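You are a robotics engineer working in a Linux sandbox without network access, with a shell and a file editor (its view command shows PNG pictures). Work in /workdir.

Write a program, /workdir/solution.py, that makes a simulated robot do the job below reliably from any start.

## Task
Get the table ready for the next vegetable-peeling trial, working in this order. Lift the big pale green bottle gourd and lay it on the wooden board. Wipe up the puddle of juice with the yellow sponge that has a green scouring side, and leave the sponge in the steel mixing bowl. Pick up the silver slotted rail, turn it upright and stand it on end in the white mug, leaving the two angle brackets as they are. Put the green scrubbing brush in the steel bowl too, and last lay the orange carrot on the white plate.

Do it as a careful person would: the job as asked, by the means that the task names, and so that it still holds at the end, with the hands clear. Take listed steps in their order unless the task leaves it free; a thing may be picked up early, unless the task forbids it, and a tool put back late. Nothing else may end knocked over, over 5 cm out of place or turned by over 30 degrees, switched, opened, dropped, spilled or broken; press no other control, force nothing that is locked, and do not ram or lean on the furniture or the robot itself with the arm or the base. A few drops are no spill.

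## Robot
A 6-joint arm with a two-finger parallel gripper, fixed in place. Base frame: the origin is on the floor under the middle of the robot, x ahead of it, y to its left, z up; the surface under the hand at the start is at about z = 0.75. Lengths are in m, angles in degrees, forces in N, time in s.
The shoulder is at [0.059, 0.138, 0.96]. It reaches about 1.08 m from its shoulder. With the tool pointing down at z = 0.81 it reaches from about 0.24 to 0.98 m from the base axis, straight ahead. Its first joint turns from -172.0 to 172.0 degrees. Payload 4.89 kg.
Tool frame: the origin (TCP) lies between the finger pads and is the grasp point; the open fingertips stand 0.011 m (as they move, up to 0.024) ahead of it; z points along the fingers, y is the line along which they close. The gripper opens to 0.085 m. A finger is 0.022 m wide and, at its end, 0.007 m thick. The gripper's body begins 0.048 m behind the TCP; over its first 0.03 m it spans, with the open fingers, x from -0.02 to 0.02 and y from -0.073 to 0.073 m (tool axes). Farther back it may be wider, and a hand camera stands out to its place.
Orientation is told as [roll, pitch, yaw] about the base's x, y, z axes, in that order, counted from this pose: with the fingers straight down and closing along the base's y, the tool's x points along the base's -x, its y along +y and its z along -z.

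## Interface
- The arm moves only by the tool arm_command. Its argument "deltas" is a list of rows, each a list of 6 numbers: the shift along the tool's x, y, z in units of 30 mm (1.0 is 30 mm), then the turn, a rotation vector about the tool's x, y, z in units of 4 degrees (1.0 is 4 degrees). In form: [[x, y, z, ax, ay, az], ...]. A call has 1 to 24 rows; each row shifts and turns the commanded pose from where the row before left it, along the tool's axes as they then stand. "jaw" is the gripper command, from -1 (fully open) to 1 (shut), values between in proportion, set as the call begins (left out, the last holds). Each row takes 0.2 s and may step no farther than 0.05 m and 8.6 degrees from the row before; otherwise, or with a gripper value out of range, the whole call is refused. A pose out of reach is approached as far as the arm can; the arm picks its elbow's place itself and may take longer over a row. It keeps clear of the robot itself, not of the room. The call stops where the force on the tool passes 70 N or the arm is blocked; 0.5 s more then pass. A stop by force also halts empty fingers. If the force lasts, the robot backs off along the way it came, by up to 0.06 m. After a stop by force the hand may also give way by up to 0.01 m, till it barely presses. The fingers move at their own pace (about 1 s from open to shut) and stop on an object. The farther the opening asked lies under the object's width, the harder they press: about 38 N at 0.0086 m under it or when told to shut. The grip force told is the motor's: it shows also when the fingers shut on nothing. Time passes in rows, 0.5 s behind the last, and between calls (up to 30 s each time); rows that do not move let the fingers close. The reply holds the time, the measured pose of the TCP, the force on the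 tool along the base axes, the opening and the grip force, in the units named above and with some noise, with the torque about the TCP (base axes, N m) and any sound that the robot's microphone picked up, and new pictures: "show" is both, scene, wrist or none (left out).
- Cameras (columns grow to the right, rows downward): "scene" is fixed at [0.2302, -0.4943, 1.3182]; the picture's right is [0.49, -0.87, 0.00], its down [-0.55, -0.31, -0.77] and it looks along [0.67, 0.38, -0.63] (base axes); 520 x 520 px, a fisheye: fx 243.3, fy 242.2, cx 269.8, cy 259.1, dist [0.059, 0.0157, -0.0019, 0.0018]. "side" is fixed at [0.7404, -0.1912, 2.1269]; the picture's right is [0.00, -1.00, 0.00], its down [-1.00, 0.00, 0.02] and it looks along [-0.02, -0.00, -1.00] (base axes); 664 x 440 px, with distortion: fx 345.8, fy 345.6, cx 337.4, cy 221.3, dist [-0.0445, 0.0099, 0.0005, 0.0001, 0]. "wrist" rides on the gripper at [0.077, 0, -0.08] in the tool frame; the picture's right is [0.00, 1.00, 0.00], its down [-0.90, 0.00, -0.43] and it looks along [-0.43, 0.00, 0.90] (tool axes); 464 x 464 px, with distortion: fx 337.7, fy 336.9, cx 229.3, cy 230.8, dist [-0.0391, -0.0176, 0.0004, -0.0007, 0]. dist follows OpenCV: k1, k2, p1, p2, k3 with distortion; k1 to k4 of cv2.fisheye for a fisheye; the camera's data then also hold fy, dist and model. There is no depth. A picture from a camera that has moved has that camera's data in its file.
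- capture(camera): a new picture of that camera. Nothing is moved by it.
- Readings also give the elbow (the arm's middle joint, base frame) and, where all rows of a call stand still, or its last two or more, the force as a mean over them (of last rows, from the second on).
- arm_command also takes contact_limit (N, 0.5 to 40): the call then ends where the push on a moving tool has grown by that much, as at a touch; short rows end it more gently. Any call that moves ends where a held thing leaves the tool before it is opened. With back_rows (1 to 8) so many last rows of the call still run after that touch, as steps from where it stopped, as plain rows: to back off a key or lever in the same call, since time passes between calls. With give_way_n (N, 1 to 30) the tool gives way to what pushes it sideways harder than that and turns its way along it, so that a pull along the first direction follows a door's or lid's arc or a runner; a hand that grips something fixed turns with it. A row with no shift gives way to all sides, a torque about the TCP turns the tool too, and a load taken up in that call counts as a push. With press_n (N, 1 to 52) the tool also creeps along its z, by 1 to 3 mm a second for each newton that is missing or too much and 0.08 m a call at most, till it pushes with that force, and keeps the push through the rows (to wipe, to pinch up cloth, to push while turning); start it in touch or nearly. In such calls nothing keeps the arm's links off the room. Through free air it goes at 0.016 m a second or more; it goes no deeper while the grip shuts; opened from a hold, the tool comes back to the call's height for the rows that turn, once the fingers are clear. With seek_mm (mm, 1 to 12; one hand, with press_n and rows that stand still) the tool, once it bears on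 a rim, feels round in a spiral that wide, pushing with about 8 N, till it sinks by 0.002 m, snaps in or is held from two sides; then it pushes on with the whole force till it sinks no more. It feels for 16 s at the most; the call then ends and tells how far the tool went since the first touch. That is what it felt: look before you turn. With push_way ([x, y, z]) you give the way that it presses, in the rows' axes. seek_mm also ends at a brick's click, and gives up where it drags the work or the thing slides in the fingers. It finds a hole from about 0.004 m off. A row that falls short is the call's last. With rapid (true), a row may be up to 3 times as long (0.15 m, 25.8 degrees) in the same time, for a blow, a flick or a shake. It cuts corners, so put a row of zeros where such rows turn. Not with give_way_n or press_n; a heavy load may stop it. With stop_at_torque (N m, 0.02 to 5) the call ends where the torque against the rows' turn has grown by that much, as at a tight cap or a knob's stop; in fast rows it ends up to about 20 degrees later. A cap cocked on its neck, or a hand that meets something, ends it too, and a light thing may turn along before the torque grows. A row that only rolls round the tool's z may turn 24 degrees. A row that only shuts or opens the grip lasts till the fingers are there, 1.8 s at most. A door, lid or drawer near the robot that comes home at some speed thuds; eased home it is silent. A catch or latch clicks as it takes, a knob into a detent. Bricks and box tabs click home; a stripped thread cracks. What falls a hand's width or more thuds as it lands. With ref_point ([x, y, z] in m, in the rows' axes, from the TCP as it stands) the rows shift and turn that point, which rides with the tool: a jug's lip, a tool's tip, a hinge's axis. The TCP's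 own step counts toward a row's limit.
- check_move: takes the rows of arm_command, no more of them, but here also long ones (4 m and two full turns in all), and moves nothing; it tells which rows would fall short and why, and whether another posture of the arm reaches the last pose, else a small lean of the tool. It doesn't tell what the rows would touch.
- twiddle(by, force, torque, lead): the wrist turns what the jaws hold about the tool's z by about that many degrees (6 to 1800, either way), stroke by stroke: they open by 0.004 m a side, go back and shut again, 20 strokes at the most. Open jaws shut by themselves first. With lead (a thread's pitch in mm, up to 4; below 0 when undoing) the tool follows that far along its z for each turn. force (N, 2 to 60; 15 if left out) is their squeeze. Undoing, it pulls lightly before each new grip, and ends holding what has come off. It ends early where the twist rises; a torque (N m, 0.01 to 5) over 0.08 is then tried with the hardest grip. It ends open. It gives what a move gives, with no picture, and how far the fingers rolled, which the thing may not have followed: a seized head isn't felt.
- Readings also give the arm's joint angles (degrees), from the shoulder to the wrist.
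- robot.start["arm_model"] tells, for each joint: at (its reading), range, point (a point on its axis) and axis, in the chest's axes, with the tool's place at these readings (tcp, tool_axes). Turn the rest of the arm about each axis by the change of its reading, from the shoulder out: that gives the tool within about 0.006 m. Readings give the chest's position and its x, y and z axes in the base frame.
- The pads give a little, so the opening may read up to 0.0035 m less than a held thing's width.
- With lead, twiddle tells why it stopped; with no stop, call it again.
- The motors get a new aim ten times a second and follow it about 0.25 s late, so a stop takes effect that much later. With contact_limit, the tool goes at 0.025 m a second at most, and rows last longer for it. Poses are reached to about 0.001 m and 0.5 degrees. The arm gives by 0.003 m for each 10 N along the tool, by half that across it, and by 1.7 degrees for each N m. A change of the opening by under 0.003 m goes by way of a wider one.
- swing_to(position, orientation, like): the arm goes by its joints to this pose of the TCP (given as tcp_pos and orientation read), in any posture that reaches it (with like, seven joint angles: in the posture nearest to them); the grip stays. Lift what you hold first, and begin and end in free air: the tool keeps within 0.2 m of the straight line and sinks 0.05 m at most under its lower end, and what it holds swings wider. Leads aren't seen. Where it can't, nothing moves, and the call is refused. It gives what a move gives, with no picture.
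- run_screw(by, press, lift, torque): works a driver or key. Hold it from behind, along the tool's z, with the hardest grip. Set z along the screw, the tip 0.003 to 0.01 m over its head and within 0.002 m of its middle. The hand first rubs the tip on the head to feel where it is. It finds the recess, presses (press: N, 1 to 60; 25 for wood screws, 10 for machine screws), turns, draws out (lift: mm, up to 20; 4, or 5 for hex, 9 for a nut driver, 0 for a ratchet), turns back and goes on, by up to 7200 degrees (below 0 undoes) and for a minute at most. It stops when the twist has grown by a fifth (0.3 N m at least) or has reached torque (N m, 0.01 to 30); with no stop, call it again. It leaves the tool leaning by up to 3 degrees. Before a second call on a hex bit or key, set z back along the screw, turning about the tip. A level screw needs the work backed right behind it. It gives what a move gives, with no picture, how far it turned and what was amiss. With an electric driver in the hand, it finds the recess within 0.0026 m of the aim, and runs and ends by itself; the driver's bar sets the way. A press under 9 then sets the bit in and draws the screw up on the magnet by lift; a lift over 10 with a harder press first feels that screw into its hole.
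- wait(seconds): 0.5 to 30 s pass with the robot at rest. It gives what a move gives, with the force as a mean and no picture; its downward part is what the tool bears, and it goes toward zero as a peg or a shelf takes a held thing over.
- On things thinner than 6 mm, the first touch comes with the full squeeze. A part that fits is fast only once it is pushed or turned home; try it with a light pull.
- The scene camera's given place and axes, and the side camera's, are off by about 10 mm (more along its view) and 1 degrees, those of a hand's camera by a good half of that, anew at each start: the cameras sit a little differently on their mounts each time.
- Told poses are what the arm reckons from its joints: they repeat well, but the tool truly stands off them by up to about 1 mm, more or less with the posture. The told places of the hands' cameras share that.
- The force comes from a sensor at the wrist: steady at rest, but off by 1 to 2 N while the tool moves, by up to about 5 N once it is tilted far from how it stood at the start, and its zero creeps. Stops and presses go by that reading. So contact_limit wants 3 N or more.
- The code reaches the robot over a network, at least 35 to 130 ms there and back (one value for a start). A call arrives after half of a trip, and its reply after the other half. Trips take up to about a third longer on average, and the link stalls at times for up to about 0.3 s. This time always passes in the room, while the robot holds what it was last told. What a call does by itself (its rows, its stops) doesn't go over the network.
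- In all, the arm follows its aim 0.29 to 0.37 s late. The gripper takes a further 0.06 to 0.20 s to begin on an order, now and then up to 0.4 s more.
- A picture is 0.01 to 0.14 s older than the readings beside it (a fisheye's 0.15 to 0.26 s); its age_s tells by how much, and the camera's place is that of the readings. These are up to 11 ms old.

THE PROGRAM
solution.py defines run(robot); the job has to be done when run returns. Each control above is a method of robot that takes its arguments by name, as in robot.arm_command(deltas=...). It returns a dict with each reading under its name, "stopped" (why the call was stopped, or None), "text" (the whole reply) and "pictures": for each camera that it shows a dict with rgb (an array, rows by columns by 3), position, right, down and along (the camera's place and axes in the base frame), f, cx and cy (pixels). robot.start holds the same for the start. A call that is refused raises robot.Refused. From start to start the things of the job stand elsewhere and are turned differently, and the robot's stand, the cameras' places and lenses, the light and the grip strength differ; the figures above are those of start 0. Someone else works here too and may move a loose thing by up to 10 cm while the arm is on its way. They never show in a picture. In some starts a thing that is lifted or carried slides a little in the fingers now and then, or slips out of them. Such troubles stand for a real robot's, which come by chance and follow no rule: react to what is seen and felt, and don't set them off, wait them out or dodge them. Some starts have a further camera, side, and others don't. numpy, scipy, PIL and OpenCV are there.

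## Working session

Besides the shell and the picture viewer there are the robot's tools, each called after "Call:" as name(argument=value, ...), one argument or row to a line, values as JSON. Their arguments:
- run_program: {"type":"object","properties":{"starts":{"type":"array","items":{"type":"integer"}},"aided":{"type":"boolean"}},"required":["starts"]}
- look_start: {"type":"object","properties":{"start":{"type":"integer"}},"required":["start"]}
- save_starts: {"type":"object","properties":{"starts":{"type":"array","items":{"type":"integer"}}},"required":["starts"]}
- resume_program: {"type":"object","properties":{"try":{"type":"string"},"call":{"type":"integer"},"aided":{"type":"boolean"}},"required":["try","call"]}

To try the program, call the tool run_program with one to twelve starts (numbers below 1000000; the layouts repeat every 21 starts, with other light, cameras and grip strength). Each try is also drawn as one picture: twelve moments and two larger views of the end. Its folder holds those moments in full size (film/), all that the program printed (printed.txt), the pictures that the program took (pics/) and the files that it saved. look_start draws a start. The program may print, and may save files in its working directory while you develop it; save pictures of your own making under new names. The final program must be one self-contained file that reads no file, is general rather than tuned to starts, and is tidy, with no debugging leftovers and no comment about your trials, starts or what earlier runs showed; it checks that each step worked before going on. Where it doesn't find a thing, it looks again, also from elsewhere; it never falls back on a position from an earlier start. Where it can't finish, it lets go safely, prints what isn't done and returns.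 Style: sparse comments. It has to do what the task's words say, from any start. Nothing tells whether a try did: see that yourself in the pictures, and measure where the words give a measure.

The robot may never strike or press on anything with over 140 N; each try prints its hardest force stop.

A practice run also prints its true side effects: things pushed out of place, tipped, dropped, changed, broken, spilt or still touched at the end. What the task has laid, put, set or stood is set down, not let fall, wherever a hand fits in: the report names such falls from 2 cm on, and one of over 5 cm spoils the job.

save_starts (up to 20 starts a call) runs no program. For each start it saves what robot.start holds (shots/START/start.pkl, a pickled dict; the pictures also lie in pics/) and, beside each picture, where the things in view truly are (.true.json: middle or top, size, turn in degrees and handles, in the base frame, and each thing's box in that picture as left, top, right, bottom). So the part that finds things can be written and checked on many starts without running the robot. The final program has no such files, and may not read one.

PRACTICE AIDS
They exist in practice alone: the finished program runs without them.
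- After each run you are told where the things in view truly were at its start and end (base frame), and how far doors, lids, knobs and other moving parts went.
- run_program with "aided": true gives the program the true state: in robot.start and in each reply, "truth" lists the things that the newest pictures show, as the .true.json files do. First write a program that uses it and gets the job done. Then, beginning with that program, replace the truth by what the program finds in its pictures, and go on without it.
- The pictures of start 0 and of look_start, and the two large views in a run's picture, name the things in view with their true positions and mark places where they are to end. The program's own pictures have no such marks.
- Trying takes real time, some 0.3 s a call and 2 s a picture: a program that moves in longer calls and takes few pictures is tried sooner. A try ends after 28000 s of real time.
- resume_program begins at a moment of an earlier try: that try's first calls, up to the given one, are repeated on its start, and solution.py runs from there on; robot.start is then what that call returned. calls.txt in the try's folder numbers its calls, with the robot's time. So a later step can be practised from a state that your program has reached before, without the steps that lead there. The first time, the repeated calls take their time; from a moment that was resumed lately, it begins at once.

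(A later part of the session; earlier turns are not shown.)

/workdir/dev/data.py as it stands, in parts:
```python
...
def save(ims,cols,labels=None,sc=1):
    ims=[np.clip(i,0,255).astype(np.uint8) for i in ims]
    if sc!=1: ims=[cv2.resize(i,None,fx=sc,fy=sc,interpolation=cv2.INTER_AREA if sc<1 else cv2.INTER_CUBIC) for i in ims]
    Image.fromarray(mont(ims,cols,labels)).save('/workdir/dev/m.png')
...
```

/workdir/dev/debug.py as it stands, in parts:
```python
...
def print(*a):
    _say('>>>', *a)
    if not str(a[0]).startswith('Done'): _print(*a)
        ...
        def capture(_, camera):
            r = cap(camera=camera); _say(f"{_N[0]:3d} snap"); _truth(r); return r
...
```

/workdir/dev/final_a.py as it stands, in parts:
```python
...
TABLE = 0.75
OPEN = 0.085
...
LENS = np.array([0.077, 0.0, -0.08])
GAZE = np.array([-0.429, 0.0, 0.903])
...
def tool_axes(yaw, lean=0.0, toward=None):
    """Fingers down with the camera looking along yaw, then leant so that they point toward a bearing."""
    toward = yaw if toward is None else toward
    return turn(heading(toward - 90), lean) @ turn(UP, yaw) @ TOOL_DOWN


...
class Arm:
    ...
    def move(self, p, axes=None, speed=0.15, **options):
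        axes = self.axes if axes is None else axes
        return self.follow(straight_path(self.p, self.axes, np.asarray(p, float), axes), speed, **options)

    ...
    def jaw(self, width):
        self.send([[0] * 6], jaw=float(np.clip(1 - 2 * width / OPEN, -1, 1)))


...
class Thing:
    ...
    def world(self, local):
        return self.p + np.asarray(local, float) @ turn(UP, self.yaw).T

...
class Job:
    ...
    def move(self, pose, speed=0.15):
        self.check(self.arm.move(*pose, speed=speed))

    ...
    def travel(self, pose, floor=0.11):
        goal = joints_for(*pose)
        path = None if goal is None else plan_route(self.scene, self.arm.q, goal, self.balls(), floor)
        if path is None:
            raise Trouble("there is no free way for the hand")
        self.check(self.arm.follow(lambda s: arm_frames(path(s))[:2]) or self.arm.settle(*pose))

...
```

View /workdir/dev/probe23.png

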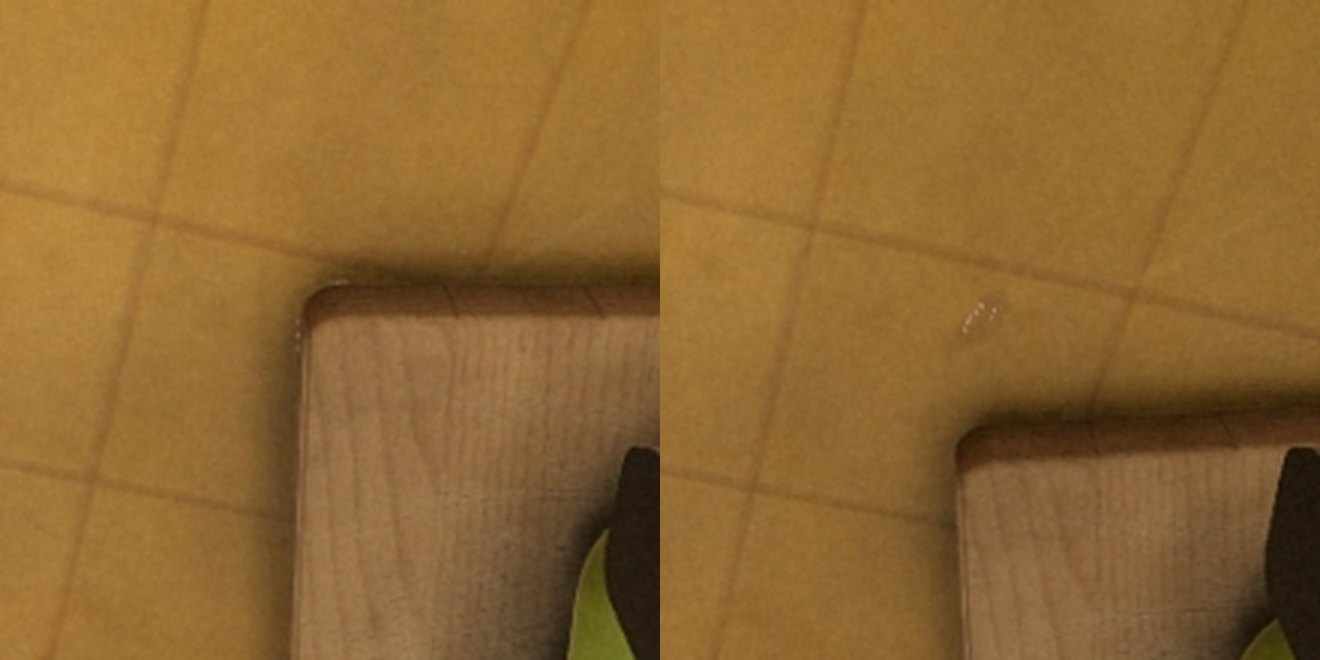

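```bash
cd /workdir && cat runs/021_start123/pics/050_wrist.json; echo; cat runs/021_start123/pics/053_wrist.json; echo; python3 - <<'E'
from PIL import Image
m=Image.new('RGB',(464*3,464))
for i,n in enumerate(('050','053','083')): m.paste(Image.open(f'runs/021_start123/pics/{n}_wrist.png'),(464*i,0))
m.save('dev/p123.png')
E
```

```text
{"position": [0.4817, 0.1632, 1.1922], "right": [0.3613, -0.9324, -0.0013], "down": [-0.9167, -0.3549, -0.1836], "along": [0.1707, 0.0675, -0.9831], "f": 337.7, "cx": 229.3, "cy": 230.8, "fy": 336.9, "dist": [-0.0391, -0.0176, 0.0004, -0.0007, 0], "model": "radial", "age_s": 0.089}
{"position": [0.661, 0.0469, 1.0861], "right": [0.077, -0.997, 0.0015], "down": [-0.9801, -0.076, -0.183], "along": [0.1825, 0.0126, -0.9831], "f": 337.7, "cx": 229.3, "cy": 230.8, "fy": 336.9, "dist": [-0.0391, -0.0176, 0.0004, -0.0007, 0], "model": "radial", "age_s": 0.086}
```

View /workdir/dev/p123.png

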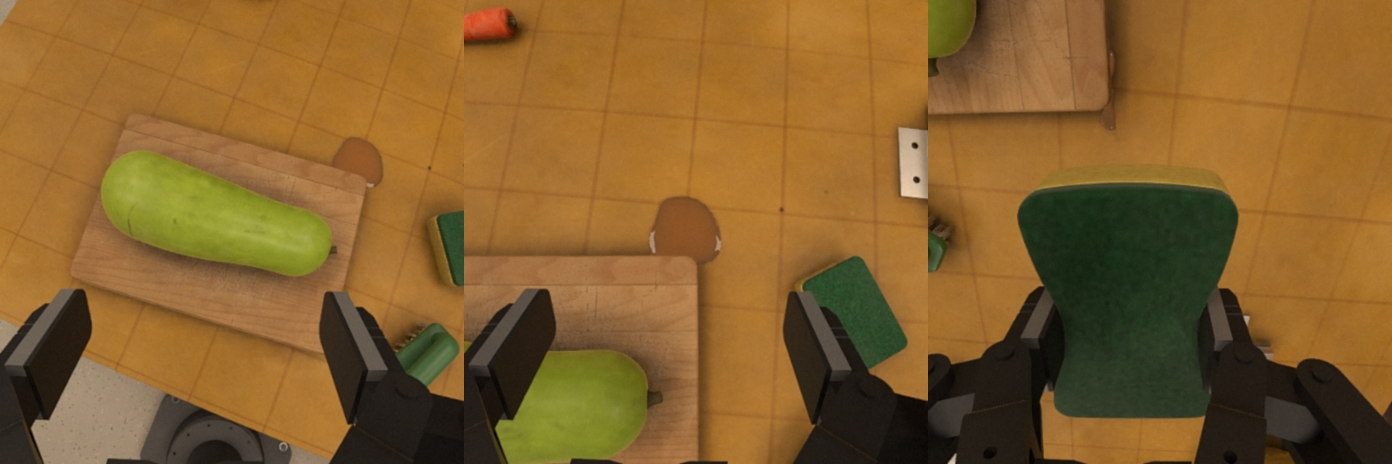

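```bash
cd /workdir && python3 - <<'E'
from PIL import Image
m=Image.new('RGB',(1320,660))
for i,n in enumerate(('083','094')): m.paste(Image.open(f'runs/021_start123/pics/{n}_wrist.png').crop((80,0,300,220)).resize((660,660),Image.LANCZOS),(660*i,0))
m.save('dev/p123b.png')
E
sed -n 80,97p runs/021_start123/calls.txt
cp dev/final_a.py solution.py; cat >> solution.py <<'E'


def run(robot):
    job = Job(robot); arm = job.arm
    board = Thing("board", [0.561, 0.193, TABLE], 95.0)
    axes = tool_axes(95)
    def peek():
        job.travel((np.array([0.70, 0.06, TABLE]) - axes @ (GAZE * 0.3 + LENS), axes)); robot.capture(camera="wrist")
    peek()
    arm.jaw(0.0)
    job.travel((board.world([-0.06, -0.15, 0.2]), axes))
    arm.move(board.world([-0.06, -0.15, 0.032]), axes, speed=0.06)
    arm.move(board.world([-0.06, -0.085, 0.032]), axes, speed=0.03)
    arm.move(board.world([-0.06, -0.115, 0.032]), axes, speed=0.03)
    arm.move(board.world([-0.06, -0.13, 0.2]), axes)
    arm.jaw(OPEN)
    peek()
E
```

```text
80 159.3 s arm_command
81 162.3 s arm_command
82 163.2 s arm_command
83 163.3 s capture
84 167.2 s arm_command
85 171.0 s arm_command
86 171.0 s capture
87 172.7 s arm_command
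88 174.5 s arm_command
89 174.6 s capture
90 177.8 s arm_command
91 179.6 s arm_command
92 181.9 s arm_command
93 184.1 s arm_command
94 185.9 s arm_command
95 190.4 s arm_command
96 190.5 s capture
97 193.4 s arm_command
```

View /workdir/dev/p123b.png

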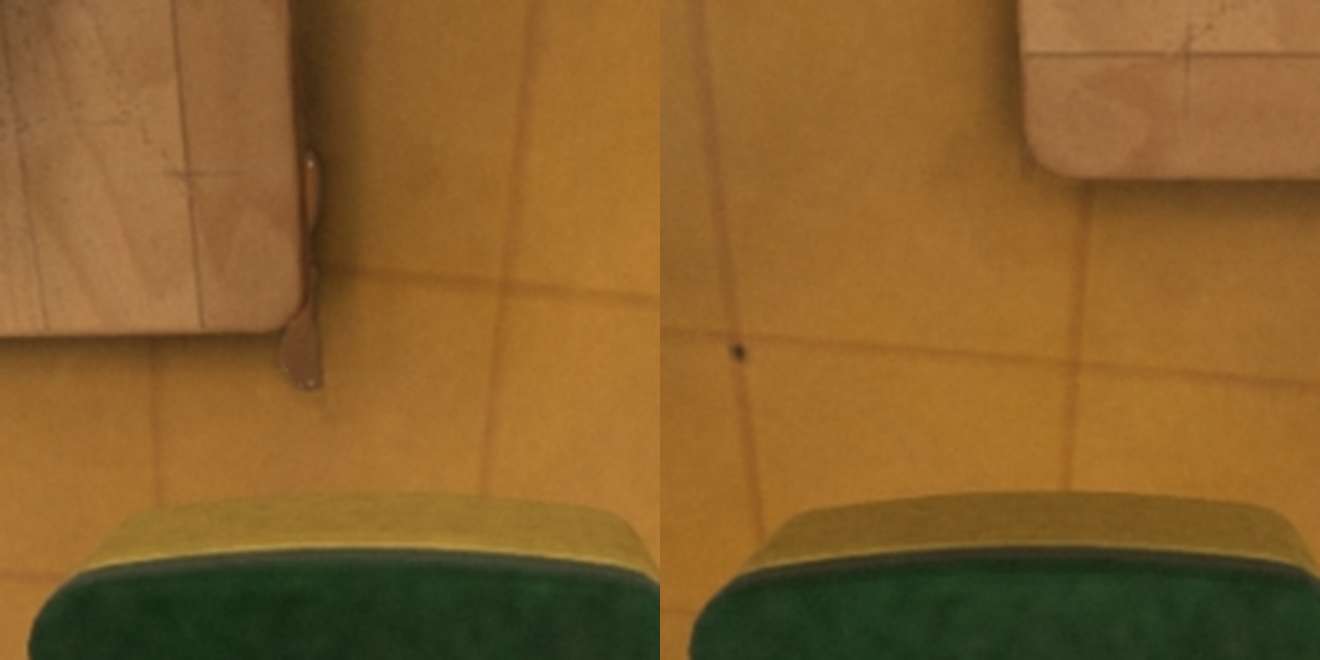

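Call:
resume_program(
  try="021_start123",
  call=143,
)

```text
start 123: the program ran to its end; ended at 323 s after 13 calls; force stops 0; side effects: none; picture: runs/024_start123/film.png
truly, at the start (base frame, m): bottle gourd middle [0.918, 0.051, 0.794], turned -29.0 degrees; board top [0.561, 0.193, 0.772], turned -85.0 degrees; sponge middle [0.653, -0.114, 0.766]; steel mixing bowl middle [0.942, -0.476, 0.8], turned -78.0 degrees; slotted rail middle [0.819, -0.228, 0.76], turned -90.0 degrees; mug middle [0.732, -0.565, 0.797], turned 162.0 degrees; vegetable brush middle [0.483, -0.085, 0.782], turned 152.0 degrees; carrot middle [0.936, 0.354, 0.766], turned -82.0 degrees; dinner plate middle [0.465, -0.41, 0.762], turned -20.0 degrees
truly, at the end (base frame, m): bottle gourd middle [0.523, 0.199, 0.816], turned -91.0 degrees; board top [0.524, 0.2, 0.772], turned -91.0 degrees; sponge middle [0.943, -0.476, 0.773]; steel mixing bowl middle [0.941, -0.474, 0.8], turned -77.0 degrees; slotted rail middle [0.748, -0.566, 0.832], turned 1.0 degrees; mug middle [0.732, -0.565, 0.797], turned 162.0 degrees; vegetable brush middle [0.931, -0.47, 0.819], turned -20.0 degrees; carrot middle [0.46, -0.408, 0.784], turned 161.0 degrees; dinner plate middle [0.465, -0.41, 0.762], turned -20.0 degrees; angle bracket middle [0.82, -0.197, 0.77], turned -90.0 degrees; wooden board middle [0.524, 0.2, 0.761], turned -91.0 degrees; angle bracket middle [0.821, -0.259, 0.77], turned 90.0 degrees
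```

```bash
cd /workdir && cp dev/final_a.py solution.py && md5sum solution.py runs/020_start105/solution.py runs/021_start123/solution.py && grep -c "^def run" solution.py && ls runs/024_start123/pics && python3 - <<'E'
from PIL import Image
import glob
fs=sorted(glob.glob('runs/024_start123/pics/*_wrist.png'))
ims=[Image.open(f).crop((120,120,340,340)).resize((660,660),Image.LANCZOS) for f in fs[-2:]]
m=Image.new('RGB',(1320,660))
for i,im in enumerate(ims): m.paste(im,(660*i,0))
m.save('dev/probe24.png'); print(fs)
E
```

```text
6297bb7d5ccb688110ddc2417d414bc5  solution.py
6297bb7d5ccb688110ddc2417d414bc5  runs/020_start105/solution.py
6297bb7d5ccb688110ddc2417d414bc5  runs/021_start123/solution.py
1
181_wrist.json
181_wrist.png
191_wrist.json
191_wrist.png
['runs/024_start123/pics/181_wrist.png', 'runs/024_start123/pics/191_wrist.png']
```

View /workdir/dev/probe24.png

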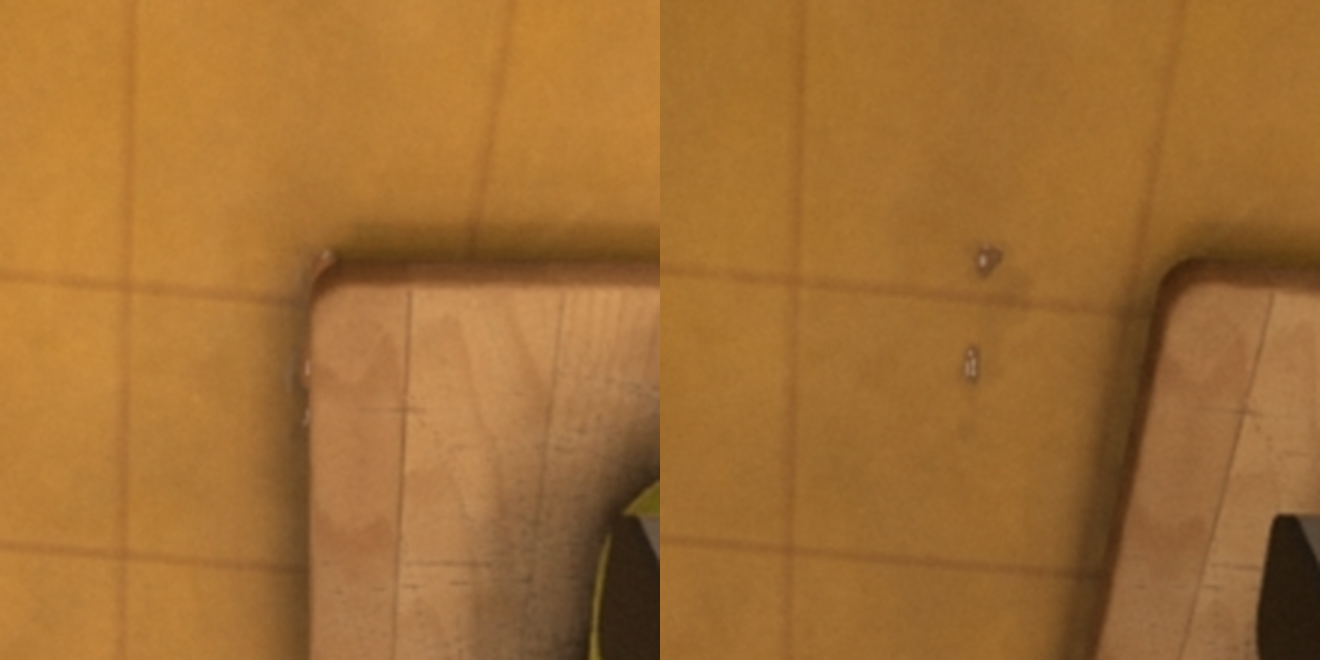

